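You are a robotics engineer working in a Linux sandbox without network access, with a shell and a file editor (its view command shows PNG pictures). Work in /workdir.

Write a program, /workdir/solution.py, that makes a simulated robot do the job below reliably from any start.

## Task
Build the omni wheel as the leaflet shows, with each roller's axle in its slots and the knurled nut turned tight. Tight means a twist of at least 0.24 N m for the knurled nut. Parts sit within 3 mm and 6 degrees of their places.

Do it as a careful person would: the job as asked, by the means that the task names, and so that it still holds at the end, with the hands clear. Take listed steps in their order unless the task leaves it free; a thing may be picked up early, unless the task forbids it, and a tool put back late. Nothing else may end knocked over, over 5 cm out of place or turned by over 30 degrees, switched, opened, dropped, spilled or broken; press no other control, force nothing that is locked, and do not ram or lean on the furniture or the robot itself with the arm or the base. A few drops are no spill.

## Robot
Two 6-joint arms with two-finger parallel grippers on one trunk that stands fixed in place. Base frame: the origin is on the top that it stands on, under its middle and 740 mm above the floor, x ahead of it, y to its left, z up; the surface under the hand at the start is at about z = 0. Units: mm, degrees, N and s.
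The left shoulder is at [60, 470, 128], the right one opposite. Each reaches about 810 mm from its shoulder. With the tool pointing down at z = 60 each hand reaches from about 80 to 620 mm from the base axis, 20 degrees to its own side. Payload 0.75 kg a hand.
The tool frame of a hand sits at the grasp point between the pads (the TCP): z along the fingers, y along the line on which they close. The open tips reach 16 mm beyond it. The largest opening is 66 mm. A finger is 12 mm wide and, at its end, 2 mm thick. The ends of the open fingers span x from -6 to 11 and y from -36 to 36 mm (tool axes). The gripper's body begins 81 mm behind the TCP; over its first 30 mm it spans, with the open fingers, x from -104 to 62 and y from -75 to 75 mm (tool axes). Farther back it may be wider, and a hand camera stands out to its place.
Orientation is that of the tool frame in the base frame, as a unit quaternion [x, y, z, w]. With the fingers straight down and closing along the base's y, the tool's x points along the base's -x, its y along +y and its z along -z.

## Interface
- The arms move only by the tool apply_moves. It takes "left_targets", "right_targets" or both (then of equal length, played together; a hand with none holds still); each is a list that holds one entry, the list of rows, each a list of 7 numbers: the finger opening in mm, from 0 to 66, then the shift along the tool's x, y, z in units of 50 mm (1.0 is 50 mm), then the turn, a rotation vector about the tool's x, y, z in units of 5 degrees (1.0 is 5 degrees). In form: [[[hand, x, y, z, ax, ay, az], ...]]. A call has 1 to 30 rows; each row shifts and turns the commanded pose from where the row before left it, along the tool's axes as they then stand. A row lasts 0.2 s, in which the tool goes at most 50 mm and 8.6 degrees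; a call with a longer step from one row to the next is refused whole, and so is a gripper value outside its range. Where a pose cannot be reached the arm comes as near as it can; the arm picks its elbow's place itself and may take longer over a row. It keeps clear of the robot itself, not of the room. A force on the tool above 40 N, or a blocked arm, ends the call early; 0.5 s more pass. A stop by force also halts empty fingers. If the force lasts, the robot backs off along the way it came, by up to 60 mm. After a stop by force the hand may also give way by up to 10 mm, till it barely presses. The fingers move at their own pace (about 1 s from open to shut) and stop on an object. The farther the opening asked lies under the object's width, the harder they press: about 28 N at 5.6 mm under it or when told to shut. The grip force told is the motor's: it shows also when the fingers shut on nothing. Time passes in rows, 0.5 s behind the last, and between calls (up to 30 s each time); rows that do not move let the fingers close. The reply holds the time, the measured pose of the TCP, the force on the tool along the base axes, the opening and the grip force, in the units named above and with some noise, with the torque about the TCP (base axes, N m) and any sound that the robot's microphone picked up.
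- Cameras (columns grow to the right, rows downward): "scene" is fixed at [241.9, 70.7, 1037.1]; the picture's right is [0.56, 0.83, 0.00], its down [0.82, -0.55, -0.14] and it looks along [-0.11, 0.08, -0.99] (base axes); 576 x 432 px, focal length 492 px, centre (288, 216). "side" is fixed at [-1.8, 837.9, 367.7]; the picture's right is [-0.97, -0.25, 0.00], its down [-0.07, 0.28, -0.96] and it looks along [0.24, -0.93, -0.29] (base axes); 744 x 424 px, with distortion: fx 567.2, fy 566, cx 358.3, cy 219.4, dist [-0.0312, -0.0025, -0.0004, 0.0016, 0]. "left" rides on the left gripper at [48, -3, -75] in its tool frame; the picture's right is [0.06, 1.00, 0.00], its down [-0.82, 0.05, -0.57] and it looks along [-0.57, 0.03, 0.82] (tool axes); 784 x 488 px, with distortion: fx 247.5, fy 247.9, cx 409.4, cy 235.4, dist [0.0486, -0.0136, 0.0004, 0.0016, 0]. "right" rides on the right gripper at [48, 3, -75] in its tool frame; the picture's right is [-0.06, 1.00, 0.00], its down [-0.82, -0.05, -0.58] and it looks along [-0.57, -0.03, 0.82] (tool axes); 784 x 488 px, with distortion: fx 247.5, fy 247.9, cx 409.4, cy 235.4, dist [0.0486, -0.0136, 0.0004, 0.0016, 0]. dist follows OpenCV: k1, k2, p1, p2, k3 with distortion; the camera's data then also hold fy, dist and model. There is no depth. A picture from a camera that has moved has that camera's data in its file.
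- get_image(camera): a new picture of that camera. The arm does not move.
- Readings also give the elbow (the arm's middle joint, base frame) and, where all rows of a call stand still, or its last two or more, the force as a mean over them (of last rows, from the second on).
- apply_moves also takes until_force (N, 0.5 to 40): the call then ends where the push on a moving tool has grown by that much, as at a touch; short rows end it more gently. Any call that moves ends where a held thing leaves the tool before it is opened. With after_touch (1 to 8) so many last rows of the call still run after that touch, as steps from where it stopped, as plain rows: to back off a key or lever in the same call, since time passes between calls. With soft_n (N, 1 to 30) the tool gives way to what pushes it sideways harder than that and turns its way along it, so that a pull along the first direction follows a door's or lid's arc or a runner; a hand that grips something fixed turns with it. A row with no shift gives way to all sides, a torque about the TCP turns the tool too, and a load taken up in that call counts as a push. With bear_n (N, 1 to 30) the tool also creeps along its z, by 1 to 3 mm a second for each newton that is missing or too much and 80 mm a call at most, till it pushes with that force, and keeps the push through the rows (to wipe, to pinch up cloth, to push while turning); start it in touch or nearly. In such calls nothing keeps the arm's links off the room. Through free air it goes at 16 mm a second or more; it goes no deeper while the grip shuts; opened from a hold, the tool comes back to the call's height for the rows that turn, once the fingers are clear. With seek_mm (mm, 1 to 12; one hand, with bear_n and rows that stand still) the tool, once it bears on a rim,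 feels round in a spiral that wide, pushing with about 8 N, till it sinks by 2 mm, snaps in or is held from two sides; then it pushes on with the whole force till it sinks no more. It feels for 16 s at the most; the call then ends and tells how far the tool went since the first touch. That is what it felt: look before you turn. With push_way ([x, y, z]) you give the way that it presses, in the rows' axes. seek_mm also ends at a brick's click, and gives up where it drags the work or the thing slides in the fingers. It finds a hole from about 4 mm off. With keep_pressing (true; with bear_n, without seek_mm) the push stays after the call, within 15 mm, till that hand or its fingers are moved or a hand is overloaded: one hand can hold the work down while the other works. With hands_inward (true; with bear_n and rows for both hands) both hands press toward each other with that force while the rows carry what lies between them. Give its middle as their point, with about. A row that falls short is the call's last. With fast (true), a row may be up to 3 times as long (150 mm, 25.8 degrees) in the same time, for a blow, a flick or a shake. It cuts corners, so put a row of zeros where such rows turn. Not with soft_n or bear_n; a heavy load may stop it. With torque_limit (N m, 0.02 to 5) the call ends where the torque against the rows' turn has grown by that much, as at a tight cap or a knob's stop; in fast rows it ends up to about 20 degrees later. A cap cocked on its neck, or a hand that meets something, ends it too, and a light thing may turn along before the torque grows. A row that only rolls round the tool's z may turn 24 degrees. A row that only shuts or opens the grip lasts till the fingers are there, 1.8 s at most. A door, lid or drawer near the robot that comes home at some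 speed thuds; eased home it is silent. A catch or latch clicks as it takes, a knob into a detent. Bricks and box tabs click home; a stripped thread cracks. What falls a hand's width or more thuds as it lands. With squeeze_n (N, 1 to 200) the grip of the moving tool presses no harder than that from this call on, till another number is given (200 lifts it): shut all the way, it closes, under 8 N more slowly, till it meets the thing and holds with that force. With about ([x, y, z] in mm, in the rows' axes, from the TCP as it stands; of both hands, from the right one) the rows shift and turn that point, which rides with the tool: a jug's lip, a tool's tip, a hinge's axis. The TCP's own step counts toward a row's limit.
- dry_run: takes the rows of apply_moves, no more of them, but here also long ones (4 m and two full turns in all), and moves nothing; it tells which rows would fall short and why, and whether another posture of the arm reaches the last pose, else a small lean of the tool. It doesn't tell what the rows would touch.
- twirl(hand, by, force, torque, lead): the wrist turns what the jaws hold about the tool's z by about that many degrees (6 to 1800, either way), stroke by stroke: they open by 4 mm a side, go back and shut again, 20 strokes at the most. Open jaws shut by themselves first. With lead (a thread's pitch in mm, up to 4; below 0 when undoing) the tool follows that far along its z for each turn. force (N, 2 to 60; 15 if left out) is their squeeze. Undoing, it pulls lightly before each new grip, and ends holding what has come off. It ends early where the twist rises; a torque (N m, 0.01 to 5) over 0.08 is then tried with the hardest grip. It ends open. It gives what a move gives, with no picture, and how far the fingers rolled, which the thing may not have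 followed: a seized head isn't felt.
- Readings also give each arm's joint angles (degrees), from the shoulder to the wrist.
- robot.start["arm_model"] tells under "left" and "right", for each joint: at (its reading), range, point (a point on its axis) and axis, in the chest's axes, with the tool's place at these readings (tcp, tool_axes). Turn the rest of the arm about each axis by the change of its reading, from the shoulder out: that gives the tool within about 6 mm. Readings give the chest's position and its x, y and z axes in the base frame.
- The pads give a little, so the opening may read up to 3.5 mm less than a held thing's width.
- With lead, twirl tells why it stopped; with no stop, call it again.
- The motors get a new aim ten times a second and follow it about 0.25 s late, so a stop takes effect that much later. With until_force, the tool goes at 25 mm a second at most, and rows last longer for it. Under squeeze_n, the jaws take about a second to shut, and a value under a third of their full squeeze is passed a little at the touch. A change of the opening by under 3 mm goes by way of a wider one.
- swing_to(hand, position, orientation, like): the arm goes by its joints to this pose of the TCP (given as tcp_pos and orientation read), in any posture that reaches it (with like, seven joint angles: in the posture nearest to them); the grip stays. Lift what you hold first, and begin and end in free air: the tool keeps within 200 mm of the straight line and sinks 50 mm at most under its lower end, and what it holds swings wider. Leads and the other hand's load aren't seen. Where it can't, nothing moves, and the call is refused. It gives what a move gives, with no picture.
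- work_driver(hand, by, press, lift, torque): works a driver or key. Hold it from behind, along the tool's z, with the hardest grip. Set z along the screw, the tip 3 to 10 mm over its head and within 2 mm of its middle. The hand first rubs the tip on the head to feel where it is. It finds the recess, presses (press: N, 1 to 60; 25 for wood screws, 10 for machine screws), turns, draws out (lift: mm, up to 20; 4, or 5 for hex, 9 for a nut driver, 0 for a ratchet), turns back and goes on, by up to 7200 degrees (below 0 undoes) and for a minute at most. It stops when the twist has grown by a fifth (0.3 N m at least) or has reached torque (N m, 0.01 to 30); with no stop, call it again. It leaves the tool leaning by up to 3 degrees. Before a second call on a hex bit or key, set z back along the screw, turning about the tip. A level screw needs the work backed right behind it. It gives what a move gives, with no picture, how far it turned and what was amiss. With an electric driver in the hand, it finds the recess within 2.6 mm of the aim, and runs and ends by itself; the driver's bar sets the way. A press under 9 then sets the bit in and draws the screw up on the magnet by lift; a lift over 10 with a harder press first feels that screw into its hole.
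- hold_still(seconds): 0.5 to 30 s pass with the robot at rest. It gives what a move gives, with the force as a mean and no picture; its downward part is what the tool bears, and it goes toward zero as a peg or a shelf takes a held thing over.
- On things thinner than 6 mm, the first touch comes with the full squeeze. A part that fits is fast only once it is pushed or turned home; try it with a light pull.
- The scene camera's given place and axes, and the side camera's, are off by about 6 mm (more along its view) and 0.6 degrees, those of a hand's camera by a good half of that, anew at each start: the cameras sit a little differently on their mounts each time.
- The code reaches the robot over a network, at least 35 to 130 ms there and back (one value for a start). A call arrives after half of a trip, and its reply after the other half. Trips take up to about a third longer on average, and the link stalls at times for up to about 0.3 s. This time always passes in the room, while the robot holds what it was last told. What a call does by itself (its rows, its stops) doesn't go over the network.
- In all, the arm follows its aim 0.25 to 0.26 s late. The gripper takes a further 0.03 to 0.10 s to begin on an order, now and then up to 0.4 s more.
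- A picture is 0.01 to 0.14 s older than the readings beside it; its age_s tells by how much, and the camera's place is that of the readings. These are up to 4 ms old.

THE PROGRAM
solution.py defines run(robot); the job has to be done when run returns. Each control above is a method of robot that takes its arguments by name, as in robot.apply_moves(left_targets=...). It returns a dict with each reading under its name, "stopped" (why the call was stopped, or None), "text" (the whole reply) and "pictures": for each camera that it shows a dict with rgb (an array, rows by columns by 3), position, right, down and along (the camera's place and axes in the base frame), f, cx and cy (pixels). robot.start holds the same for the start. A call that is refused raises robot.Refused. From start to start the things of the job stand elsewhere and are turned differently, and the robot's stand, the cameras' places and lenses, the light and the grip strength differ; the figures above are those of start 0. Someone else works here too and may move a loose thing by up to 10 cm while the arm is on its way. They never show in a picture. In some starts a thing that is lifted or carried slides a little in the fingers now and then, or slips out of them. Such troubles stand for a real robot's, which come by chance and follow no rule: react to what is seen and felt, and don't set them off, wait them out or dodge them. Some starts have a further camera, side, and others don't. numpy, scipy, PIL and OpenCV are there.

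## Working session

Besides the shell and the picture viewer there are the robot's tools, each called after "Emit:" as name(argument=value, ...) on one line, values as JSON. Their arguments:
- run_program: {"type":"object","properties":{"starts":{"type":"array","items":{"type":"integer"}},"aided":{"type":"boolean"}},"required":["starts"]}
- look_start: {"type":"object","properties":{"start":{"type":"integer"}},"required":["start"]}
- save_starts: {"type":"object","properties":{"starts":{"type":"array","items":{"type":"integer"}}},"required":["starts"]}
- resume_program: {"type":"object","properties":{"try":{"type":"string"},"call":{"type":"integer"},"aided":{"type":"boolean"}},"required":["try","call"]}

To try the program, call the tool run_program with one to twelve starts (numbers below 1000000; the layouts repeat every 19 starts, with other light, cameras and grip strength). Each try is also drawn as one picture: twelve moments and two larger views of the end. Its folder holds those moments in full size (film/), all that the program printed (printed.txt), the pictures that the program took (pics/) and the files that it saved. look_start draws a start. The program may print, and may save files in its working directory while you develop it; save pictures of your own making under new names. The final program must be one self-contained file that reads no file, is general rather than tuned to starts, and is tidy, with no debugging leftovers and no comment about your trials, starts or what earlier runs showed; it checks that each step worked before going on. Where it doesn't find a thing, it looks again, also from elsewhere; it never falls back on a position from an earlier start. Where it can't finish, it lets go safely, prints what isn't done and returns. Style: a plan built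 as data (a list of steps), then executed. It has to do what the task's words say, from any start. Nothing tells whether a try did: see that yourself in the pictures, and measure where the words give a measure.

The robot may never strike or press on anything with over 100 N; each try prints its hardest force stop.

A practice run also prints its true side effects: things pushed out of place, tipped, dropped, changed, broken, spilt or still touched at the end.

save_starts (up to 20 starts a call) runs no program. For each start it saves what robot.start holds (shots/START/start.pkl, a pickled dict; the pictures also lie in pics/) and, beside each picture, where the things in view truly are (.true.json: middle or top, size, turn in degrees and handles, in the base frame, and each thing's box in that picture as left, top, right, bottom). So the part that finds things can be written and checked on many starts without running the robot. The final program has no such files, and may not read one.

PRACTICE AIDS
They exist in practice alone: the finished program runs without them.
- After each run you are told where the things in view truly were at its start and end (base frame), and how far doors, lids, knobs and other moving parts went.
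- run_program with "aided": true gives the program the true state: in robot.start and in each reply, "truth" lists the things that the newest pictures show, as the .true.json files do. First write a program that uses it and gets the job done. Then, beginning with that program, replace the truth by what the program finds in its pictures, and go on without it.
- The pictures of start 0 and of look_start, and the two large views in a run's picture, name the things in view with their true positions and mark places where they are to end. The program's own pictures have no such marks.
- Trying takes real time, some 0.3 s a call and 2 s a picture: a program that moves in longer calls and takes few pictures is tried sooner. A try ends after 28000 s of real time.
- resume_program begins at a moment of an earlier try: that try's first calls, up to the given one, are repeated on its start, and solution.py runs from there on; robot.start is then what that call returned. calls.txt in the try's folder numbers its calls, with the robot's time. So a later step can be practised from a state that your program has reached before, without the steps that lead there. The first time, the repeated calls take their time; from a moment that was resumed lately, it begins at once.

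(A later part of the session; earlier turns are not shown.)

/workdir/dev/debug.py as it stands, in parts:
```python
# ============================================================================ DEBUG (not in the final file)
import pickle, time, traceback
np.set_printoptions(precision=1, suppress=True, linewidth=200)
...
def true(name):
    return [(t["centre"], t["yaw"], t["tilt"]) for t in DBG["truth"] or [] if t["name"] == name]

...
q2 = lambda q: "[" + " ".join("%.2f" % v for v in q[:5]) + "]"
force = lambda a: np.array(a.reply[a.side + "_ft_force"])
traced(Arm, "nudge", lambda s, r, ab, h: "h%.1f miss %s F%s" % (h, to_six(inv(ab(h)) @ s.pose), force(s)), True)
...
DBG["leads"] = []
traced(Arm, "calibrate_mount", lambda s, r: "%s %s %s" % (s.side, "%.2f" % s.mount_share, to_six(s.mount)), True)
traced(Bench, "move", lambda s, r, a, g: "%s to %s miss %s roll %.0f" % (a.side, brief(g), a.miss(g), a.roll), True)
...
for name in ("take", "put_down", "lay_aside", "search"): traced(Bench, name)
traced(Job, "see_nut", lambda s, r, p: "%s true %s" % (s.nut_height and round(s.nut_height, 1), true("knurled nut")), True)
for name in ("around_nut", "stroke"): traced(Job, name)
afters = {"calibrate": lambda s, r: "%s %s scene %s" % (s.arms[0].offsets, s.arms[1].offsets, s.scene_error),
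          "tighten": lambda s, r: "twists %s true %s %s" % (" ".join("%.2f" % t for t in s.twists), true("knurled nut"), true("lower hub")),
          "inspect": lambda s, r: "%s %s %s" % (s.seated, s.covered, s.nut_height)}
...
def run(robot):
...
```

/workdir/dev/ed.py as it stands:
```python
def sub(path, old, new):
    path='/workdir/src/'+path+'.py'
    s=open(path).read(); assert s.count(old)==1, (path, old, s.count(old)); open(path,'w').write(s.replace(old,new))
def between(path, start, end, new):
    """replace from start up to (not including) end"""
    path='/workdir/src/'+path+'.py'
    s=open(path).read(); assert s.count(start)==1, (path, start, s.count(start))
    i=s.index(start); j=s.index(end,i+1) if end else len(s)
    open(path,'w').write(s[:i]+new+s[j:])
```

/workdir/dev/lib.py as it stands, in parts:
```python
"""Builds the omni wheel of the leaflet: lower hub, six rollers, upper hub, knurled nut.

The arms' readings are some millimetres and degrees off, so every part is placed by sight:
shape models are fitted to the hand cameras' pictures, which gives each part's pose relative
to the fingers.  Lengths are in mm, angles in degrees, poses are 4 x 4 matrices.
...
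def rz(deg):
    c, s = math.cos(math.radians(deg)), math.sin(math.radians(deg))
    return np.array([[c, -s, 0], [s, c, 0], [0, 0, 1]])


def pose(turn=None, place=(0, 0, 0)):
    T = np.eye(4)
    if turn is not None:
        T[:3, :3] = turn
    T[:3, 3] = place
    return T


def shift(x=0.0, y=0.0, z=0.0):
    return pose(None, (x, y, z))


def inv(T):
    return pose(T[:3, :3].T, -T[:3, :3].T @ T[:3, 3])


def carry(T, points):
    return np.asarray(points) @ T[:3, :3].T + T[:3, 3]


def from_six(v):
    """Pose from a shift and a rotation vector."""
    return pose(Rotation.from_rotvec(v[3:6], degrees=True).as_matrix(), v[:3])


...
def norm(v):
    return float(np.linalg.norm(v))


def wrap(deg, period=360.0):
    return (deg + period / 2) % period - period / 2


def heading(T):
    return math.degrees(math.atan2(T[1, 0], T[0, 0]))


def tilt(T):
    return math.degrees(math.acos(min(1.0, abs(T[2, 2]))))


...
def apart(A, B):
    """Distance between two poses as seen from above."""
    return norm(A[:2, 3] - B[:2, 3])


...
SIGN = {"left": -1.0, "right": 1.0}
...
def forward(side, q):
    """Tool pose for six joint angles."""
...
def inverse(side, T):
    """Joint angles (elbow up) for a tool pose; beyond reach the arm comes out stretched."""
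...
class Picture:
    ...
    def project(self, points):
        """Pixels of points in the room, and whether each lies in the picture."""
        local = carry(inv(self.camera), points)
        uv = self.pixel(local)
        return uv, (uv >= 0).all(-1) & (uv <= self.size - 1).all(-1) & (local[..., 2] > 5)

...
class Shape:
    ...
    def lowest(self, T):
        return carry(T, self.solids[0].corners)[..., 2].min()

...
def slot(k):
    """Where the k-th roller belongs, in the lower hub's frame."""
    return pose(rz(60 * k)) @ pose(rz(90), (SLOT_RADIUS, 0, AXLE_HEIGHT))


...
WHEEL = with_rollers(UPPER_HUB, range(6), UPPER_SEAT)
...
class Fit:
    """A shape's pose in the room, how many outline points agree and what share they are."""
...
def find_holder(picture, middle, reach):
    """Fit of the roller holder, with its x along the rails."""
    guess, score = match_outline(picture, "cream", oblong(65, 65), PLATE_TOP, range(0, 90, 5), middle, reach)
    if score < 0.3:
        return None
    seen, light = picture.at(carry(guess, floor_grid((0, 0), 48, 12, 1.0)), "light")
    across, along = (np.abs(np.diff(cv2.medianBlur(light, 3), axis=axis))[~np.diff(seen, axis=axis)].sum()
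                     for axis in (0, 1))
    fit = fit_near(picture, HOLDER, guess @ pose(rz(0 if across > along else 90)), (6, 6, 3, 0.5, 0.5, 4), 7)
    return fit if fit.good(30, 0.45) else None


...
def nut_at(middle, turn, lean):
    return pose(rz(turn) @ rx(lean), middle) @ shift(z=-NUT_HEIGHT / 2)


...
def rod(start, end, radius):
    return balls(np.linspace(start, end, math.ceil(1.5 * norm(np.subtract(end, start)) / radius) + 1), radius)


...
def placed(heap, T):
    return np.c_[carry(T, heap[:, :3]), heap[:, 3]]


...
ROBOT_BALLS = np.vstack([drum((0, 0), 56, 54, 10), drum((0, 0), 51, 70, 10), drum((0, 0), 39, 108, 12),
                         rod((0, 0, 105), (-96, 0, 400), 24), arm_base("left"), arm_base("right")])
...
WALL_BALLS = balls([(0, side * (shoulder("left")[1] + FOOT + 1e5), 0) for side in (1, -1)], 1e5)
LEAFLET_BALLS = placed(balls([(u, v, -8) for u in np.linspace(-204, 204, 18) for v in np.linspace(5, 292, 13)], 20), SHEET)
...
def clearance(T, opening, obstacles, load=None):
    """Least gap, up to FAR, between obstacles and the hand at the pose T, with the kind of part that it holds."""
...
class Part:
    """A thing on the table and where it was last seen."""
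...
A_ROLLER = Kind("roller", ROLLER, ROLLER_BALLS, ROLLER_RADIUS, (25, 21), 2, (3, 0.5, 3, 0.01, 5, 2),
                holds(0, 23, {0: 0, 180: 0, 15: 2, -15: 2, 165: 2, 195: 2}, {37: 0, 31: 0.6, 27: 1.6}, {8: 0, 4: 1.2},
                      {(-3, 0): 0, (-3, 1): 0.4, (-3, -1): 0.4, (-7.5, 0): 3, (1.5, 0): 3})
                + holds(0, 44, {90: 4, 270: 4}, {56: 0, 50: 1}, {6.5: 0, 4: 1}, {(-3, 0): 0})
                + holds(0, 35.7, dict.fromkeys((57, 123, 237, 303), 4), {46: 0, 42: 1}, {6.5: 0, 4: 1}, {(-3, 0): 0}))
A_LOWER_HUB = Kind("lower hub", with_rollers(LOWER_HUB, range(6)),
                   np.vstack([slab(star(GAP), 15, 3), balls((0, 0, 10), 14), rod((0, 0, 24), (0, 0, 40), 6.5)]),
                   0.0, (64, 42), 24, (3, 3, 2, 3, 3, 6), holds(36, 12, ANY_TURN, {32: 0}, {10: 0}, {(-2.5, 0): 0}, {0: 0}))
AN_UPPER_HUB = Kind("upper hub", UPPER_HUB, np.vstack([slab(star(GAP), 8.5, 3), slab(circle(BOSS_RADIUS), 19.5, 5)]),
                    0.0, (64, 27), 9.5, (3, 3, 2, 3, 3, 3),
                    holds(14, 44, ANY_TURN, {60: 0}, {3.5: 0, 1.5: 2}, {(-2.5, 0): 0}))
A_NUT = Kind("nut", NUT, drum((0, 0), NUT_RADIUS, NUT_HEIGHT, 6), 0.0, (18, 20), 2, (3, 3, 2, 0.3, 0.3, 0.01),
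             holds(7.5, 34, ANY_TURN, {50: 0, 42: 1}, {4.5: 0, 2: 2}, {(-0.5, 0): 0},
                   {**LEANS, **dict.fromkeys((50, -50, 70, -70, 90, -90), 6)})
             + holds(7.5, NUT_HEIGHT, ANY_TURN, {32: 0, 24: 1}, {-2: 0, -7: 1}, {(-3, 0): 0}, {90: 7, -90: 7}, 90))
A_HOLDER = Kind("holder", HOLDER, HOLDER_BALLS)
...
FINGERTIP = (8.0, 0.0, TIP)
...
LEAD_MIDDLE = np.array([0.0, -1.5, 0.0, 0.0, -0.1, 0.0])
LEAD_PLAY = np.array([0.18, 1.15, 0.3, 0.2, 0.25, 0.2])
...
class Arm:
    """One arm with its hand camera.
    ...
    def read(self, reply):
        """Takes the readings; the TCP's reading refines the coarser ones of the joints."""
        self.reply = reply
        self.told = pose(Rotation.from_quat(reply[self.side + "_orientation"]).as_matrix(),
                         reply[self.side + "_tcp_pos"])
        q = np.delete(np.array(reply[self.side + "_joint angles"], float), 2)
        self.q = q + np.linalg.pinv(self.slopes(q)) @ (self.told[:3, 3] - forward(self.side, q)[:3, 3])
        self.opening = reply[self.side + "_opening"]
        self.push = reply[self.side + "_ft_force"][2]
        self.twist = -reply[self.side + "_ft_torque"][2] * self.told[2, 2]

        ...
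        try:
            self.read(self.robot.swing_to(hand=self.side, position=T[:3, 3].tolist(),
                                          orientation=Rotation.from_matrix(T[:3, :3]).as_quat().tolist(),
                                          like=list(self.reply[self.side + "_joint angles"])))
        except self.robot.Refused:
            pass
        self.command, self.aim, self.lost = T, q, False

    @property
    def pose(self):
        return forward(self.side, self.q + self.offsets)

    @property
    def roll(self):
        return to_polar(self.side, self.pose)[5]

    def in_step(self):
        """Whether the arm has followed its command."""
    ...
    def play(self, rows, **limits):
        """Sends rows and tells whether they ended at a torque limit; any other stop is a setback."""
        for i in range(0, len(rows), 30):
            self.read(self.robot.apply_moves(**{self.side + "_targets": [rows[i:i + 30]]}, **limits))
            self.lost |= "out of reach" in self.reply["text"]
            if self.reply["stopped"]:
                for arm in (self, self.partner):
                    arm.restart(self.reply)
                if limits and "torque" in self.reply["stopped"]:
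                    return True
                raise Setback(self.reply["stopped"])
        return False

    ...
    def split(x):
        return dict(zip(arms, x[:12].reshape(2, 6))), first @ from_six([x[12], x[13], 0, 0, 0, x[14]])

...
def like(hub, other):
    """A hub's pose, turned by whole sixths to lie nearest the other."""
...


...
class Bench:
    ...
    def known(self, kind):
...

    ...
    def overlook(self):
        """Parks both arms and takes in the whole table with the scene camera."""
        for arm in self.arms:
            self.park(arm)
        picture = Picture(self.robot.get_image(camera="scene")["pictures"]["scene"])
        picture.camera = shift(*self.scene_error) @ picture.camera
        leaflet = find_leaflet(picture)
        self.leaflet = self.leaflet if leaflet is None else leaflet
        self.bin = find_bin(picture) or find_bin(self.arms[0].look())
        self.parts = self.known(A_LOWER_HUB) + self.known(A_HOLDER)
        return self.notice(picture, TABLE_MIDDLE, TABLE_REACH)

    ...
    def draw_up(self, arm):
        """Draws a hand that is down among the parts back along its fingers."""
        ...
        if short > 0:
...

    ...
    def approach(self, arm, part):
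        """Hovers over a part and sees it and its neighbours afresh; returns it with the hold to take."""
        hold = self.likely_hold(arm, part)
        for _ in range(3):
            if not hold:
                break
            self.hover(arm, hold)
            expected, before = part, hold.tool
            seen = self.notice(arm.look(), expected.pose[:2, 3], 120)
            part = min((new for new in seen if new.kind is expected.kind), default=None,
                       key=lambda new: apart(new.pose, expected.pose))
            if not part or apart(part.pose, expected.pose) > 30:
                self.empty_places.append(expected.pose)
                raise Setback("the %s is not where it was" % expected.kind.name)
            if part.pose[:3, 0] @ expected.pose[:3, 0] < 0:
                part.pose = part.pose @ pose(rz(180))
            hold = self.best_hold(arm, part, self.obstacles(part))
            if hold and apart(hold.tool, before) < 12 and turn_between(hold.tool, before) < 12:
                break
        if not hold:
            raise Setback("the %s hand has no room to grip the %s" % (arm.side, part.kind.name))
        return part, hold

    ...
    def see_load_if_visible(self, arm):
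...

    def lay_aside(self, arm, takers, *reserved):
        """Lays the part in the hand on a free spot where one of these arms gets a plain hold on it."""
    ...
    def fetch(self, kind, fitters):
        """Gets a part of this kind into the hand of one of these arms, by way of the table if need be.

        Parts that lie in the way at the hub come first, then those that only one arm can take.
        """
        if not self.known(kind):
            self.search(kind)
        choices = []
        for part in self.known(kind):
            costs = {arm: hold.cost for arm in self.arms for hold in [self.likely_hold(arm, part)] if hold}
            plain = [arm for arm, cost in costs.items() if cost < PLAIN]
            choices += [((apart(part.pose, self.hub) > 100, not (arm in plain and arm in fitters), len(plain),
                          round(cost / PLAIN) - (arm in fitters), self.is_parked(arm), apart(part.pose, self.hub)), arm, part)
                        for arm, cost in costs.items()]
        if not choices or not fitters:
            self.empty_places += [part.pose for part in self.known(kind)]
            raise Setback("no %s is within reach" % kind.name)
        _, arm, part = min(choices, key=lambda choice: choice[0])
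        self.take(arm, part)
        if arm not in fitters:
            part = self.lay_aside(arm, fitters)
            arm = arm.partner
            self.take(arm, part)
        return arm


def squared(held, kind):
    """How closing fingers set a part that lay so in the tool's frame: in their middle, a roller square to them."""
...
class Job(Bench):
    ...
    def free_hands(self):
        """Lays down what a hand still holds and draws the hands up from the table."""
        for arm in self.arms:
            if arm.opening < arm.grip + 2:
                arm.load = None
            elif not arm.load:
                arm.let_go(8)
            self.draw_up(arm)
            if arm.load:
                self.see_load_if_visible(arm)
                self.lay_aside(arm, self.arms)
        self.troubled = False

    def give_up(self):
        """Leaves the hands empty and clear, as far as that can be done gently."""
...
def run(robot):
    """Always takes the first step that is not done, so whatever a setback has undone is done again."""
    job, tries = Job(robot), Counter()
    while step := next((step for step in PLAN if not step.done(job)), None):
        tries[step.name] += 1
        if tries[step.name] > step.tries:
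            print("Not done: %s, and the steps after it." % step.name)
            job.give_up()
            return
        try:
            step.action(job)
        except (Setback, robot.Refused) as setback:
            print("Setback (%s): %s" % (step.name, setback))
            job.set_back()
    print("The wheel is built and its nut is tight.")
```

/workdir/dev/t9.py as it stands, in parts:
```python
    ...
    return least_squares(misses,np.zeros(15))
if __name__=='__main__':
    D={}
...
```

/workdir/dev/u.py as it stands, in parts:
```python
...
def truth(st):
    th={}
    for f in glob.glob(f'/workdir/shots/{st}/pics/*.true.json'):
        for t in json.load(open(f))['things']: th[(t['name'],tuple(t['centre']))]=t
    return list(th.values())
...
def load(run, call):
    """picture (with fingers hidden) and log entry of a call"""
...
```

View /tmp/a.png

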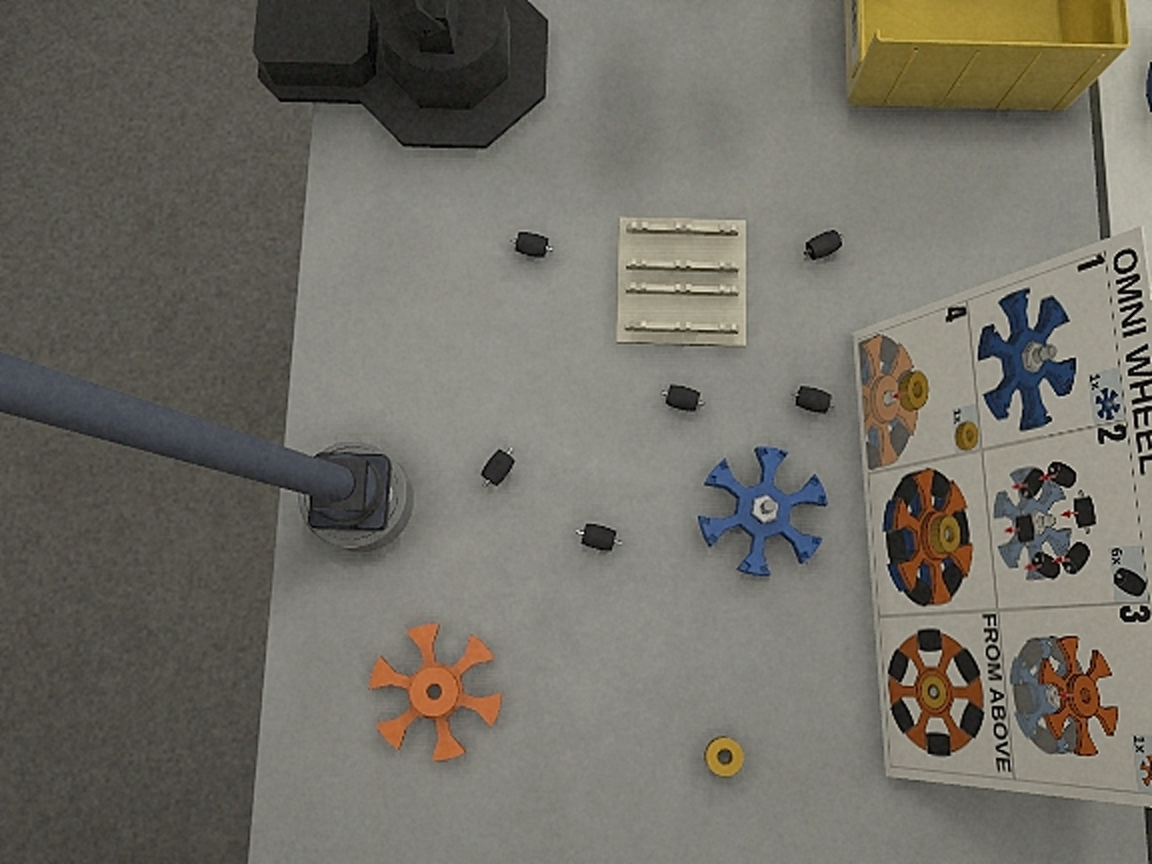

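```bash
cd /workdir && cat > dev/mock.py <<'E'
"""offline fuzz of the logic: ideal kinematics with dead band, oracle vision.  usage: mock.py seed0 seed1 [file]"""
import sys, pickle, glob, json, random, time, io, contextlib, traceback, types, os
import numpy as np
SRC = sys.argv[3] if len(sys.argv) > 3 else '/workdir/dev/lib.py'
def truth(st):
    th = {}
    for f in glob.glob(f'/workdir/shots/{st}/pics/*.true.json'):
        for t in json.load(open(f))['things']: th[(t['name'], tuple(t['centre']))] = t
    return list(th.values())
def trial(seed):
    M = types.ModuleType('M'); exec(compile(open(SRC).read(), 'src', 'exec'), M.__dict__); globals().update({k: v for k, v in M.__dict__.items() if not k.startswith('__') and k not in ('run', 'time', 'random', 'pickle', 'traceback', 'true')})
    rng = random.Random(seed); st = seed % 19; notes = []
    KN = {'roller': A_ROLLER, 'lower hub': A_LOWER_HUB, 'upper hub': AN_UPPER_HUB, 'knurled nut': A_NUT, 'roller holder': A_HOLDER}
    things = []; leaf = None; binp = []
    for t in truth(st):
        c = t['centre']
        if t['name'] in KN:
            k = KN[t['name']]; p = Part(k, pose(rz(t['yaw'] + (90 if k is A_HOLDER else 0)), (c[0], c[1], (c[2] if c[2] > 13 else 11.5) if k is A_ROLLER else 0))); p.on = None; things.append(p)
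        if t['name'] == 'leaflet': a = t['yaw'] + 90; leaf = pose(rz(a), np.r_[np.array(c[:2]) - 96 * rz(a)[:2, 0], 0])
    hub, upper, nut, holder = (next(p for p in things if p.kind is k) for k in (A_LOWER_HUB, AN_UPPER_HUB, A_NUT, A_HOLDER))
    c = holder.pose[:2, 3] + (285, 270) if st != 8 else np.array((490, 450.))
    binp = [(c[0] + x, c[1] + y) for x in np.linspace(-118, 118, 12) for y in (-75, 75)] + [(c[0] - 118, c[1] + y) for y in np.linspace(-75, 75, 8)]
    fixed = np.vstack([ROBOT_BALLS, WALL_BALLS, placed(LEAFLET_BALLS, leaf)] + [rod((x, y, 15), (x, y, 115), 5) for x, y in binp])
    RAD = {A_ROLLER: 22, A_LOWER_HUB: 63, AN_UPPER_HUB: 61, A_NUT: 17}
    def heaps(*but): return np.vstack([fixed] + [placed(p.kind.balls, p.pose) for p in things if p not in but and p.on not in ('left', 'right') and not (hub in but and p.on == 'hub')])
    def free(p, xy, margin):
        o = heaps(p); o = o[o[:, 2] - o[:, 3] < 30]
        return xy[0] > -40 and (np.linalg.norm(o[:, :2] - xy, axis=1) - o[:, 3]).min() > RAD[p.kind] + margin
    def set_pose(p, T):
        if p is hub:
            for o in things:
                if o.on == 'hub': o.pose = T @ inv(hub.pose) @ o.pose
        p.pose = T
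    class Robot:
        class Refused(Exception): pass
        def __init__(s):
            s.start = pickle.load(open(f'/workdir/shots/{st}/start.pkl', 'rb')); s.t = 0; s.n = 0
            s.q = {a: np.delete(np.array(s.start[a + '_joint angles'], float), 2) for a in SIGN}
            s.cmd = {a: forward(a, s.q[a] + LEAD_MIDDLE) for a in SIGN}; s.open = {a: 66. for a in SIGN}; s.held = {a: None for a in SIGN}; s.twist = {a: 0 for a in SIGN}
            s.start = s.reply(); s.wound = 0; s.best = 0
            s.moves = sorted(rng.choice((rng.randint(8, 60), rng.randint(8, 320))) for _ in range(rng.choice((1, 1, 2)))); s.fuse = None; s.drops = rng.choice((0, 1, 2)); s.hit = set()
        def tool(s, a): return forward(a, s.q[a])
        def reply(s, stopped=None, text=''):
            r = dict(t=s.t, stopped=stopped, text=text)
            for a in SIGN:
                T = s.tool(a); r.update({a + '_tcp_pos': T[:3, 3], a + '_orientation': Rotation.from_matrix(T[:3, :3]).as_quat(), a + '_joint angles': np.insert(s.q[a], 2, 0), a + '_opening': s.open[a], a + '_ft_force': [0, 0, 0], a + '_ft_torque': [0, 0, s.twist[a]]})
            return r
        def meddle(s):
            s.n += 1
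            if s.n > 2500: raise RuntimeError('too long')
            if s.moves and s.n >= s.moves[0] and all(s.tool(a)[2, 3] > 120 for a in SIGN):
                s.moves.pop(0); loose = [p for p in things if p.on is None and p.kind is not A_HOLDER]
                p = hub if rng.random() < 0.6 and hub.on is None and upper.on != 'hub' else rng.choice(loose)
                if p is hub and upper.on == 'hub' and not os.environ.get('LATE'): return
                for _ in range(50):
                    xy = p.pose[:2, 3] + rz(rng.uniform(0, 360))[:2, 0] * rng.uniform(40, 100)
                    if free(p, xy, 10):
                        set_pose(p, pose(rz(heading(p.pose) + rng.uniform(-20, 20)), (*xy, p.kind.rest))); notes.append('moved %s to %d,%d @%d' % (p.kind.name, *xy, s.n)); break
        def land(s, a, dropped=False):
            p = s.held[a][0]; s.held[a] = None; L = inv(hub.pose) @ p.pose
            if p is nut and p.on == 'hub': return
            p.on = None
            if p.kind is A_ROLLER and hub.on is None:
                for k in range(6):
                    if norm((L - slot(k))[:3, 3]) < 2.5 and abs(wrap(heading(inv(slot(k)) @ L), 180)) < 4: p.on, p.pose = 'hub', hub.pose @ slot(k); return
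            if p is upper and norm(L[:2, 3]) < 2 and abs(wrap(heading(L), 60)) < 3 and L[2, 3] < 50: p.on, p.pose = 'hub', hub.pose @ shift(z=16); return
            xy = p.pose[:2, 3]
            if not dropped and p.kind.shape.lowest(p.pose) > 3: notes.append('RELEASED HIGH %s' % p.kind.name)
            for i in range(300):
                c = xy + rz(rng.uniform(0, 360))[:2, 0] * (i * 0.7 + dropped * rng.uniform(0, 30))
                if free(p, c, 0): break
            set_pose(p, nut_at((*c, 17), rng.uniform(0, 360), 90) if p is nut and dropped and rng.random() < .4 else pose(rz(heading(p.pose) + dropped * rng.uniform(-40, 40)), (*c, p.kind.rest)))
            if dropped: notes.append('dropped %s at %d,%d t%d @%d' % (p.kind.name, *c, tilt(p.pose), s.n))
        def grip(s, a, g):
            T = s.tool(a)
            if s.held[a]:
                if g > s.open[a]: s.land(a); s.open[a] = g; s.twist[a] = 0
                return
            if g < s.open[a]:
                for p in things:
                    if p.kind is A_HOLDER or p.on == 'hub' and p is not nut: continue
                    L = inv(T) @ p.pose; c = carry(L, (0, 0, {A_ROLLER: 0, A_LOWER_HUB: 36, AN_UPPER_HUB: 14, A_NUT: 7.5}[p.kind]))
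                    d = abs(L[1, 0]); w = {A_ROLLER: 23 if d < .5 else 35.7 if d < .93 else 44, A_LOWER_HUB: 12, AN_UPPER_HUB: 44, A_NUT: 15 if abs(L[1, 2]) > .8 else 34}[p.kind]
                    if abs(c[0] - 3) < 9 and abs(c[1]) < 8 and 0 < c[2] < 27 and g < w - 1 < s.open[a]:
                        s.held[a] = (p, squared(L, p.kind)); s.open[a] = w - 1
                        if p.on != 'hub':
                            p.on = a; s.fuse = rng.randint(6, 45) if s.drops and rng.random() < (.15 if p.kind is A_ROLLER else .5) else None
                        return
            s.open[a] = g
        def apply_moves(s, left_targets=None, right_targets=None, torque_limit=None):
            s.meddle(); a = 'left' if left_targets else 'right'; rows = (left_targets or right_targets)[0]; text = ''; stop = None; s.t += .8
            assert 1 <= len(rows) <= 30
            for r in rows:
                assert 0 <= r[0] <= 66 and norm(r[1:4]) <= 1 and (norm(r[4:]) * 5 <= 8.6 or norm(r[1:6]) == 0 and abs(r[6]) * 5 <= 24.001), r
                s.t += .2; s.grip(a, r[0]); s.cmd[a] = s.cmd[a] @ from_six(np.r_[np.array(r[1:4]) * 50, np.array(r[4:]) * 5])
                aim = inverse(a, s.cmd[a])
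                if abs(aim[3]) > 90: aim = np.r_[aim[:3], wrap(aim[3] + 180), -aim[4], wrap(aim[5] + 180)]
                aim[5] = s.q[a][5] + wrap(aim[5] - s.q[a][5])
                if norm((forward(a, aim) - s.cmd[a])[:3, 3]) > 2 or abs(aim[5]) > 178: text = 'out of reach'; notes.append('UNREACH @%d' % s.n); break
                q = np.clip(s.q[a], aim - LEAD_MIDDLE - LEAD_PLAY, aim - LEAD_MIDDLE + LEAD_PLAY); T = forward(a, q); h = s.held[a]
                if h and h[0] is nut and nut.on == 'hub':
                    d = (q[5] - s.q[a][5]) * SIGN[a]; s.q[a][5] = q[5]; s.wound += d
                    nut.pose = hub.pose @ shift(z=max(36, 46 - s.wound * 1.75 / 360)); s.twist[a] = .03 + max(0, s.wound - 10 / 1.75 * 360) * .017; s.best = max(s.best, s.twist[a] - .03)
                    if torque_limit and s.twist[a] > torque_limit: stop = 'torque'; break
                    continue
                if s.open[a] < 3 and upper.on == 'hub' and carry(T, FINGERTIP)[2] < 23.5: continue
                s.q[a] = q
                if h:
                    set_pose(h[0], T @ h[1])
                    if h[0] is nut and apart(nut.pose, hub.pose) < 2.5 and nut.pose[2, 3] < 46.5 and upper.on == 'hub': nut.on = 'hub'; s.fuse = None
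                    if s.fuse is not None:
                        s.fuse -= 1
                        if s.fuse < 0 and h[0].kind.shape.lowest(h[0].pose) > 5: s.fuse = None; s.drops -= 1; s.land(a, True); s.open[a] = r[0]; stop = 'the held thing left the tool'; break
                if T[2, 3] < 330 and s.open[a] > 3:
                    gap = clearance(T, s.open[a], heaps(*([h[0]] if h else [])))
                    if gap < -4.5 and s.n // 6 not in s.hit: s.hit.add(s.n // 6); notes.append('HIT %s %.0f at %d,%d,%d @%d' % (a, gap, *T[:3, 3], s.n))
            if stop: s.cmd = {b: s.tool(b) for b in SIGN}
            return s.reply(stop, text)
        def swing_to(s, hand, position, orientation, like):
            s.meddle(); s.cmd[hand] = pose(Rotation.from_quat(orientation).as_matrix(), position); return s.reply()
        def get_image(s, camera):
            s.meddle(); s.t += 1
            d = dict(f=492, cx=288, cy=216, size=(576, 432), cam=pose(np.array([[.56, .83, 0], [.82, -.55, -.14], [-.11, .08, -.99]]).T, (242, 71, 1037))) if camera == 'scene' else dict(f=247.5, cx=409, cy=235, size=(784, 488))
            return {'pictures': {camera: d}}
    class Pic(Picture):
        def __init__(p, d, camera=None):
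            p.size = np.array(d['size']); p.focal = np.array([d['f']] * 2); p.centre = np.array([d['cx'], d['cy']]); p.lens = np.zeros(5); p.camera = d['cam'] if camera is None else camera; p.hidden = np.zeros(1); p.load = []
        def hide(p, *a): pass
        def at(p, points, *names): return [p.project(points)[1]] + [None] * len(names)
    def sees(pic, p):
        return pic.project(p.pose[None, :3, 3])[1][0]
    def near(pic, kind, mid, reach): return [Fit(p.pose.copy(), 100, .9) for p in things if p.kind is kind and p.on not in SIGN and sees(pic, p) and np.abs(p.pose[:2, 3] - mid).max() < reach]
    def find_hub(pic, shape, mid, reach, z=0):
        if shape.colour == 'blue' and upper.on == 'hub': return None
        f = next(iter(near(pic, A_LOWER_HUB if shape.colour == 'blue' else AN_UPPER_HUB, mid, reach)), None)
        if f and shape is WHEEL and upper.on != 'hub': return None
        if f: f.pose = f.pose @ pose(rz(-60 * (heading(f.pose) // 60)))
        return f
    def fit_shape(pic, shape, guess, *a):
        kind = {'blue': A_LOWER_HUB, 'orange': AN_UPPER_HUB, 'black': A_ROLLER, 'yellow': A_NUT}[shape.colour]
        for p in things:
            if p.kind is kind and sees(pic, p):
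                T = p.pose
                if kind is A_NUT: T = min((T @ pose(rz(k)) for k in range(0, 360, 3)), key=lambda T: norm(T[:3, 0] - guess[:3, 0]))
                else: T = like(T, guess) if kind is not A_ROLLER else T if T[:3, 0] @ guess[:3, 0] > 0 else T @ pose(rz(180))
                if norm((T - guess)[:3, 3]) < 9: return Fit(T.copy(), 100, .9)
        return Fit(guess)
    M.Picture = Pic; M.find_hub = find_hub; M.fit_shape = M.fit_near = fit_shape; M.best_guess = lambda pic, shape, guess, others: guess
    M.find_rollers = lambda pic, mid, reach: near(pic, A_ROLLER, mid, reach + 30)
    M.find_nut = lambda pic, mid, reach: next(iter(near(pic, A_NUT, mid, reach + 60)), None)
    M.find_holder = lambda pic, mid, reach: next(iter(near(pic, A_HOLDER, mid, reach)), None)
    M.find_leaflet = lambda pic: leaf; M.find_bin = lambda pic: binp; M.light_round = lambda *a: 1
    M.is_empty = lambda pic, seat: not any(p.kind is A_ROLLER and apart(p.pose, seat) < 15 for p in things)
    M.Arm.calibrate_mount = lambda s: setattr(s, 'mount_share', 1.0)
    robot = Robot(); out = io.StringIO(); t0 = time.time()
    with contextlib.redirect_stdout(out):
        try: M.run(robot)
        except Exception: print('CRASH', traceback.format_exc()[-500:])
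    ok = sum(p.on == 'hub' for p in things) == 8 and robot.best >= .3 and 'is tight' in out.getvalue()
    lines = Counter(l.replace('Setback ', '') for l in out.getvalue().split('\n') if l and 'is tight' not in l)
    odd = [n for n in notes if n[0].isupper()]
    if not ok or odd or sum(lines.values()) > len(notes) + 1 or os.environ.get('V'):
        print(seed, 'L%d' % st, 'ok' if ok else 'FAIL', 't%d n%d %ds' % (robot.t, robot.n, time.time() - t0), '; '.join(notes[:7]), '|', '; '.join('%dx %s' % (n, l) for l, n in lines.items() if n > 1 or not ok or os.environ.get('V'))[:600], flush=True)
    return ok
if __name__ == '__main__':
    r = [trial(s) for s in range(int(sys.argv[1]), int(sys.argv[2]))]
    print('ok', sum(r), 'of', len(r))
E
cat > /tmp/e3.py <<'E'
import sys; sys.path.insert(0,'dev')
from ed import *
sub('d_room','{(-2.5, 0): 0}, {0: 0}))','{(-2.5, 0): 0}))')
E
python3 /tmp/e3.py; python3 build.py dev/debug.py dev/drops.py; cat build.py; cd /tmp && V=1 timeout 500 python3 /workdir/dev/mock.py 0 4
```

```text
import sys, glob
parts = sorted(glob.glob('src/*.py'))
extra = sys.argv[1:]
if extra and extra[0].startswith('upto='):
    parts = [p for p in parts if p[4] <= extra[0][5]]; extra = extra[1:]
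text = ''.join(open(p).read() for p in parts + extra)
open('solution.py', 'w').write(text.rstrip('\n') + '\n')
open('dev/lib.py', 'w').write(''.join(open(p).read() for p in sorted(glob.glob('src/*.py'))))
0 L0 FAIL t1065 n571 5s moved roller to 143,343 @141; dropped upper hub at 251,-182 t0 @277; HIT right -6 at 174,-15,59 @438; HIT right -6 at 174,-15,60 @456; HIT right -6 at 174,-15,60 @474; HIT right -6 at 174,-15,60 @492; HIT right -6 at 174,-15,60 @510 | 1x (lay roller 6 in its slots): the roller is not where it was; 1x (put on the upper hub): the held thing left the tool; 8x (tighten the nut): the fingers did not close on the nut; 1x Not done: tighten the nut, and the steps after it.
1 L1 FAIL t1079 n582 9s moved lower hub to 213,-84 @42; HIT right -6 at 215,-85,59 @449; HIT right -6 at 215,-85,59 @450; HIT right -6 at 215,-85,60 @467; HIT right -6 at 215,-85,60 @468; HIT right -6 at 215,-85,60 @485; HIT right -6 at 215,-85,60 @486 | 1x (lay roller 1 in its slots): the lower hub is not where it was; 8x (tighten the nut): the fingers did not close on the nut; 1x Not done: tighten the nut, and the steps after it.
2 L2 FAIL t1055 n561 5s moved roller to 227,22 @71; HIT right -6 at 348,-63,59 @428; HIT right -6 at 348,-62,59 @446; HIT right -6 at 348,-62,60 @464; HIT right -6 at 348,-62,60 @482; HIT right -6 at 349,-62,59 @500; HIT right -6 at 349,-62,59 @518 | 1x (lay roller 2 in its slots): the roller is not where it was; 8x (tighten the nut): the fingers did not close on the nut; 1x Not done: tighten the nut, and the steps after it.
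3 L3 FAIL t1034 n552 5s moved lower hub to 135,-54 @183; dropped nut at 19,-132 t0 @310; HIT right -6 at 136,-56,60 @419; HIT right -6 at 136,-56,60 @420; HIT right -6 at 136,-56,59 @437; HIT right -6 at 136,-56,59 @438; HIT right -6 at 136,-56,60 @455 | 1x (lay roller 6 in its slots): the lower hub is not where it was; 1x (start the nut): the held thing left the tool; 8x (tighten the nut): the fingers did not close on the nut; 1x Not done: tighten the nut, and the steps after it.
ok 0 of 4
```

```bash
cd /workdir && sed -i "s/if p.kind is A_HOLDER or p.on == 'hub' and p is not nut: continue/if p.kind is A_HOLDER or p.on == 'hub' and p is not nut or p is hub and nut.on == 'hub': continue/" dev/mock.py && cd /tmp && export OMP_NUM_THREADS=1 OPENBLAS_NUM_THREADS=1 && (timeout 560 python3 /workdir/dev/mock.py 0 57 > m1.txt 2>&1 & timeout 560 python3 /workdir/dev/mock.py 57 114 > m2.txt 2>&1; wait); cat m1.txt m2.txt | cut -c1-420
```

```text
9 L9 ok t758 n421 3s moved lower hub to 169,24 @236; HIT right -5 at 141,-81,26 @260 | 
33 L14 ok t1049 n573 5s moved nut to 132,-169 @38; moved lower hub to 411,-131 @144; HIT right -5 at 419,-117,31 @166; HIT right -9 at 419,-117,21 @168 | 
38 L0 ok t921 n485 5s moved lower hub to 134,-78 @34; dropped roller at 110,52 t0 @191; HIT left -5 at 104,38,29 @192; moved lower hub to 162,-27 @195 | 
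ok 57 of 57
74 L17 ok t801 n428 5s moved lower hub to 197,9 @15; moved lower hub to 148,-7 @161; HIT right -5 at 138,-77,19 @185; HIT right -5 at 138,-77,19 @186 | 
84 L8 ok t925 n486 12s moved lower hub to 210,-20 @27; moved upper hub to 281,-203 @300 | 3x (calibrate the arms): the views of the lower hub do not agree
ok 57 of 57
```

```bash
cd /workdir && python3 build.py dev/debug.py && cp solution.py /tmp/dbg.py && python3 build.py dev/debug.py dev/drops.py && mkdir -p /tmp/mk && cd /tmp/mk && for s in 33 74 9; do python3 /workdir/dev/mock.py $s $((s+1)) /tmp/dbg.py | cut -c1-200; cp trace.txt t$s.txt; done; awk '$1>=143 && $1<=169' t33.txt | grep -v nudge | cut -c1-230 | head -24; echo; awk '$1>=170 && $1<=186' t74.txt | grep -v nudge | cut -c1-230 | head -20;  echo; awk '$1>=250 && $1<=260' t9.txt | grep -v nudge | cut -c1-230 | head -12; V=1 python3 /workdir/dev/mock.py 0 3 /workdir/solution.py | cut -c1-400
```

```text
33 L14 ok t1049 n573 5s moved nut to 132,-169 @38; moved lower hub to 411,-131 @144; HIT right -5 at 419,-117,31 @166; HIT right -9 at 419,-117,21 @168 | 
ok 1 of 1
74 L17 ok t801 n428 5s moved lower hub to 197,9 @15; moved lower hub to 148,-7 @161; HIT right -5 at 138,-77,19 @185; HIT right -5 at 138,-77,19 @186 | 
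ok 1 of 1
9 L9 ok t758 n421 3s moved lower hub to 169,24 @236; HIT right -5 at 141,-81,26 @260 | 
ok 1 of 1
144   284         move left to (270.0 470.0 250.0 h180.0 t0.0) miss [ 0.  0. -0.] roll 0
145   289         move right to (302.9 -0.6 87.5 h169.0 t0.0) miss [ 0.  0. -0.] roll 74
146   289         notice [roller@(300.0 -0.0 11.5 h169.0 t0.0)]
146   289       = [roller@(300.0 -0.0 11.5 h169.0 t0.0) hold(0.2,(302.9 -0.6 19.5 h169.0 t0.0),37,23)]
147   292       lower h38.0 miss [-0.  0. -0.  0.  0. -0.] F[0 0 0]
153   301       descend ok
154   302       set_grip 15.5 -> 22.0
157   307       see_load (3.0 0.0 8.0 h-0.0 t0.0) pitch 0.0
158   312     move right to (363.5 -121.5 75.0 h-85.0 t0.0) miss [-0.  0.  0.] roll -46
159   312     see_load (3.0 -0.0 8.0 h-0.0 t0.0) pitch 0.0
159   312   !! add_roller the lower hub is not where it was
159   312 free_hands
162   317     see_load (3.0 0.0 8.0 h-0.0 t0.0) pitch 0.0
162   317   lay_aside right [left right]
162   317     put_down right (420.0 -120.0 11.5 h-85.0 t0.0)
163   321         move right to (419.7 -117.0 87.5 h-85.0 t0.0) miss [-0.  0.  0.] roll -51
164   321         see_load (3.0 0.0 8.0 h-0.0 t0.0) pitch 0.0
165   324         lower h16.0 miss [-0. -0.  0. -0. -0.  0.] F[0 0 0]
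168   329         descend ok
169   330         set_grip 34.0 -> 34.0

170   334       set_grip 15.5 -> 22.0
173   338       see_load (3.0 -0.0 8.0 h-0.0 t0.0) pitch 0.0
174   343     move right to (166.1 -32.3 75.0 h-34.2 t0.0) miss [-0. -0. -0.] roll -69
175   343     see_load (3.0 -0.0 8.0 h0.0 t0.0) pitch 0.0
175   343   !! add_roller the lower hub is not where it was
175   343 free_hands
178   347     see_load (3.0 0.0 8.0 h-0.0 t0.0) pitch 0.0
178   347   lay_aside right [left right]
178   347     put_down right (140.0 -80.0 11.5 h-64.2 t0.0)
179   351         move right to (138.7 -77.3 87.5 h-64.2 t0.0) miss [-0. -0. -0.] roll -37
180   351         see_load (3.0 0.0 8.0 h0.0 t0.0) pitch 0.0
181   355         lower h16.0 miss [-0. -0. -0.  0.  0. -0.] F[0 0 0]
184   359         descend ok
185   360         set_grip 34.0 -> 34.0

250   444     see_load (2.5 0.0 26.5 h-120.0 t0.0) pitch 0.0
250   444   !! add_upper_hub the lower hub is not where it was
250   444 free_hands
253   449     see_load (2.5 -0.0 26.5 h-120.0 t0.0) pitch 0.0
253   449   lay_aside right [left right]
253   449     put_down right (140.0 -80.0 0.0 h-102.0 t0.0)
254   452         move right to (141.9 -81.7 94.5 h138.0 t0.0) miss [ 0. -0. -0.] roll 120
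255   452         see_load (2.5 -0.0 26.5 h-120.0 t0.0) pitch 0.0
256   456         lower h16.0 miss [ 0.  -0.  -0.  -0.   0.   0.2] F[0 0 0]
259   460         descend ok
260   461         set_grip 55.0 -> 55.0
0 L0 ok t994 n531 6s RELEASED HIGH roller; moved roller to -38,168 @57; RELEASED HIGH roller; dropped roller at 159,-85 t0 @181; RELEASED HIGH upper hub; RELEASED HIGH nut | 1x (lay roller 1 in its slots): test drop; 1x (lay roller 4 in its slots): test drop; 1x (lay roller 4 in its slots): the held thing left the tool; 1x (put on the upper hub): test drop; 1x (start the nut): test drop; 1x t=994 
1 L1 ok t954 n513 10s moved lower hub to 213,-84 @42; RELEASED HIGH roller; RELEASED HIGH roller; RELEASED HIGH upper hub | 1x (lay roller 1 in its slots): the lower hub is not where it was; 1x (lay roller 1 in its slots): test drop; 1x (lay roller 2 in its slots): test drop; 1x (put on the upper hub): test drop; 1x t=954 calls=513 cpu=18
2 L2 ok t992 n527 5s moved roller to 227,22 @71; RELEASED HIGH roller; RELEASED HIGH roller; RELEASED HIGH upper hub; RELEASED HIGH nut | 1x (lay roller 2 in its slots): the roller is not where it was; 2x (lay roller 6 in its slots): test drop; 1x (put on the upper hub): test drop; 1x (start the nut): test drop; 1x t=992 calls=527 cpu=23
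ok 3 of 3
```

```bash
cd /workdir && cat > /tmp/mv.py <<'E'
import pickle,glob,numpy as np,re
for d in sorted(glob.glob('runs/02[57]_*')+glob.glob('runs/03[124]_*')):
    try: L=pickle.load(open(d+'/log.pkl','rb'))
    except Exception: continue
    last={}; out=[]; loads=set()
    for e in L:
        if len(e)>7 and e[7]['load']: loads.add(e[7]['load'])
        for t in e[6] or []:
            n=t['name']
            if n in('lower hub','upper hub','knurled nut','roller holder','leaflet','parts bin','tape measure'):
                c=np.array(t['centre'][:2])
                if n in last and np.linalg.norm(c-last[n])>25 and n.replace('knurled ','') not in loads: out.append('%s %.0fmm @%d %s'%(n,np.linalg.norm(c-last[n]),e[0],e[2][0] if e[2] else ''))
                last[n]=c
    tr=open(d+'/trace.txt').read()
    if 'roller is not where' in tr: out.append('roller?%d'%len(re.findall('approach the roller is not where',tr)))
    if out: print(d[5:],out)
E
python3 /tmp/mv.py
```

```text
027_start39 ['lower hub 64mm @23 calibrate', 'roller?5']
027_start40 ['roller?9']
027_start43 ['roller?5']
027_start46 ['roller?2']
027_start48 ['roller?5']
027_start51 ['roller?1']
027_start52 ['roller?13']
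027_start53 ['roller?7']
027_start55 ['roller?11']
032_start59 ['roller?1']
032_start65 ['lower hub 78mm @25 calibrate']
032_start69 ['roller?1']
032_start73 ['lower hub 57mm @25 calibrate']
034_start78 ['lower hub 72mm @25 calibrate']
```

```bash
cd /workdir && cat > /tmp/e4.py <<'E'
import sys; sys.path.insert(0,'dev')
from ed import *
sub('g_job','''            self.draw_up(arm)
            if arm.load:
                self.see_load_if_visible(arm)
                self.lay_aside(arm, self.arms)
''','''            self.draw_up(arm)
        for arm in self.arms:
            if arm.load:
                self.see_load_if_visible(arm)
                self.overlook()
                self.lay_aside(arm, self.arms)
''')
sub('f_bench','''        picture.camera = shift(*self.scene_error) @ picture.camera
''','''        picture.camera = shift(*self.scene_error) @ picture.camera
        for arm in self.arms:
            if arm.load:
                picture.hide(arm.load.shape, arm.pose @ arm.held, 8)
''')
E
python3 /tmp/e4.py; python3 build.py dev/debug.py dev/drops.py; cd /tmp/mk; export OMP_NUM_THREADS=1 OPENBLAS_NUM_THREADS=1; (for s in 33 74 9; do python3 /workdir/dev/mock.py $s $((s+1)) | cut -c1-300; done) & python3 /workdir/dev/mock.py 0 6 /workdir/solution.py | sed 's/RELEASED HIGH [a-z ]*;//g' | cut -c1-250; wait; cp /workdir/dev/lib.py /tmp/lib1.py; nohup python3 /workdir/dev/mock.py 114 500 /tmp/lib1.py > /tmp/m1.txt 2>&1 &
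```

```text
33 L14 ok t1082 n587 5s moved nut to 132,-169 @38; moved lower hub to 411,-131 @144; HIT right -12 at 282,-319,19 @171; dropped roller at 191,193 t0 @343; dropped upper hub at 283,-382 t0 @427 | 
ok 1 of 1
ok 1 of 1
ok 1 of 1
0 L0 ok t1000 n534 6s  moved roller to -38,168 @57;  dropped roller at 159,-85 t0 @181;  RELEASED HIGH nut | 
1 L1 ok t967 n515 11s moved lower hub to 213,-84 @42;   RELEASED HIGH upper hub | 
2 L2 ok t992 n527 4s moved roller to 227,22 @71;    RELEASED HIGH nut | 2x (lay roller 6 in its slots): test drop
3 L3 ok t964 n504 6s  moved upper hub to 148,-162 @66;   dropped upper hub at 102,-107 t0 @321; RELEASED HIGH nut | 
4 L4 ok t1104 n598 6s dropped roller at 393,30 t0 @82; moved lower hub to 388,-65 @86;    RELEASED HIGH nut | 2x (lay roller 4 in its slots): test drop
5 L5 ok t896 n477 4s moved lower hub to 212,-65 @25; moved lower hub to 265,-61 @37;  RELEASED HIGH nut | 2x (calibrate the arms): the views of the lower hub do not agree
ok 6 of 6
```

```bash
cd /workdir && pkill -f mock.py; cat > /tmp/e5.py <<'E'
import sys; sys.path.insert(0,'dev')
from ed import *
sub('f_bench','''        self.parts = self.known(A_LOWER_HUB) + self.known(A_HOLDER)
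''','')
sub('f_bench','''                self.empty_places.append(expected.pose)
''','''                self.forget([expected])
''')
sub('f_bench','''            self.empty_places += [part.pose for part in self.known(kind)]
''','''            self.forget(self.known(kind))
''')
sub('f_bench','''    @property
    def hub(self):''','''    def forget(self, parts):
        self.empty_places += [part.pose for part in parts]
        self.parts = [part for part in self.parts if part not in parts]

    @property
    def hub(self):''')
E
python3 /tmp/e5.py; python3 build.py dev/debug.py dev/drops.py; cd /tmp/mk; export OMP_NUM_THREADS=1 OPENBLAS_NUM_THREADS=1; (for s in 33 74 9; do python3 /workdir/dev/mock.py $s $((s+1)) | cut -c1-300; done) & python3 /workdir/dev/mock.py 0 6 /workdir/solution.py | sed 's/RELEASED HIGH [a-z ]*;//g' | cut -c1-150 | tail -3; wait; cp /workdir/dev/lib.py /tmp/lib1.py; nohup python3 /workdir/dev/mock.py 114 500 /tmp/lib1.py > /tmp/m1.txt 2>&1 &
```

```text
33 L14 ok t1054 n574 5s moved nut to 132,-169 @38; moved lower hub to 411,-131 @144; HIT right -12 at 282,-319,19 @171; dropped roller at 191,193 t0 @343; dropped upper hub at 283,-382 t0 @414 | 
ok 1 of 1
ok 1 of 1
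ok 1 of 1
4 L4 ok t1104 n598 6s dropped roller at 393,30 t0 @82; moved lower hub to 388,-65 @86;    RELEASED HIGH nut | 2x (lay roller 4 in its slots): test dro
5 L5 ok t896 n477 4s moved lower hub to 212,-65 @25; moved lower hub to 265,-61 @37;  RELEASED HIGH nut | 2x (calibrate the arms): the views of the lo
ok 6 of 6
```

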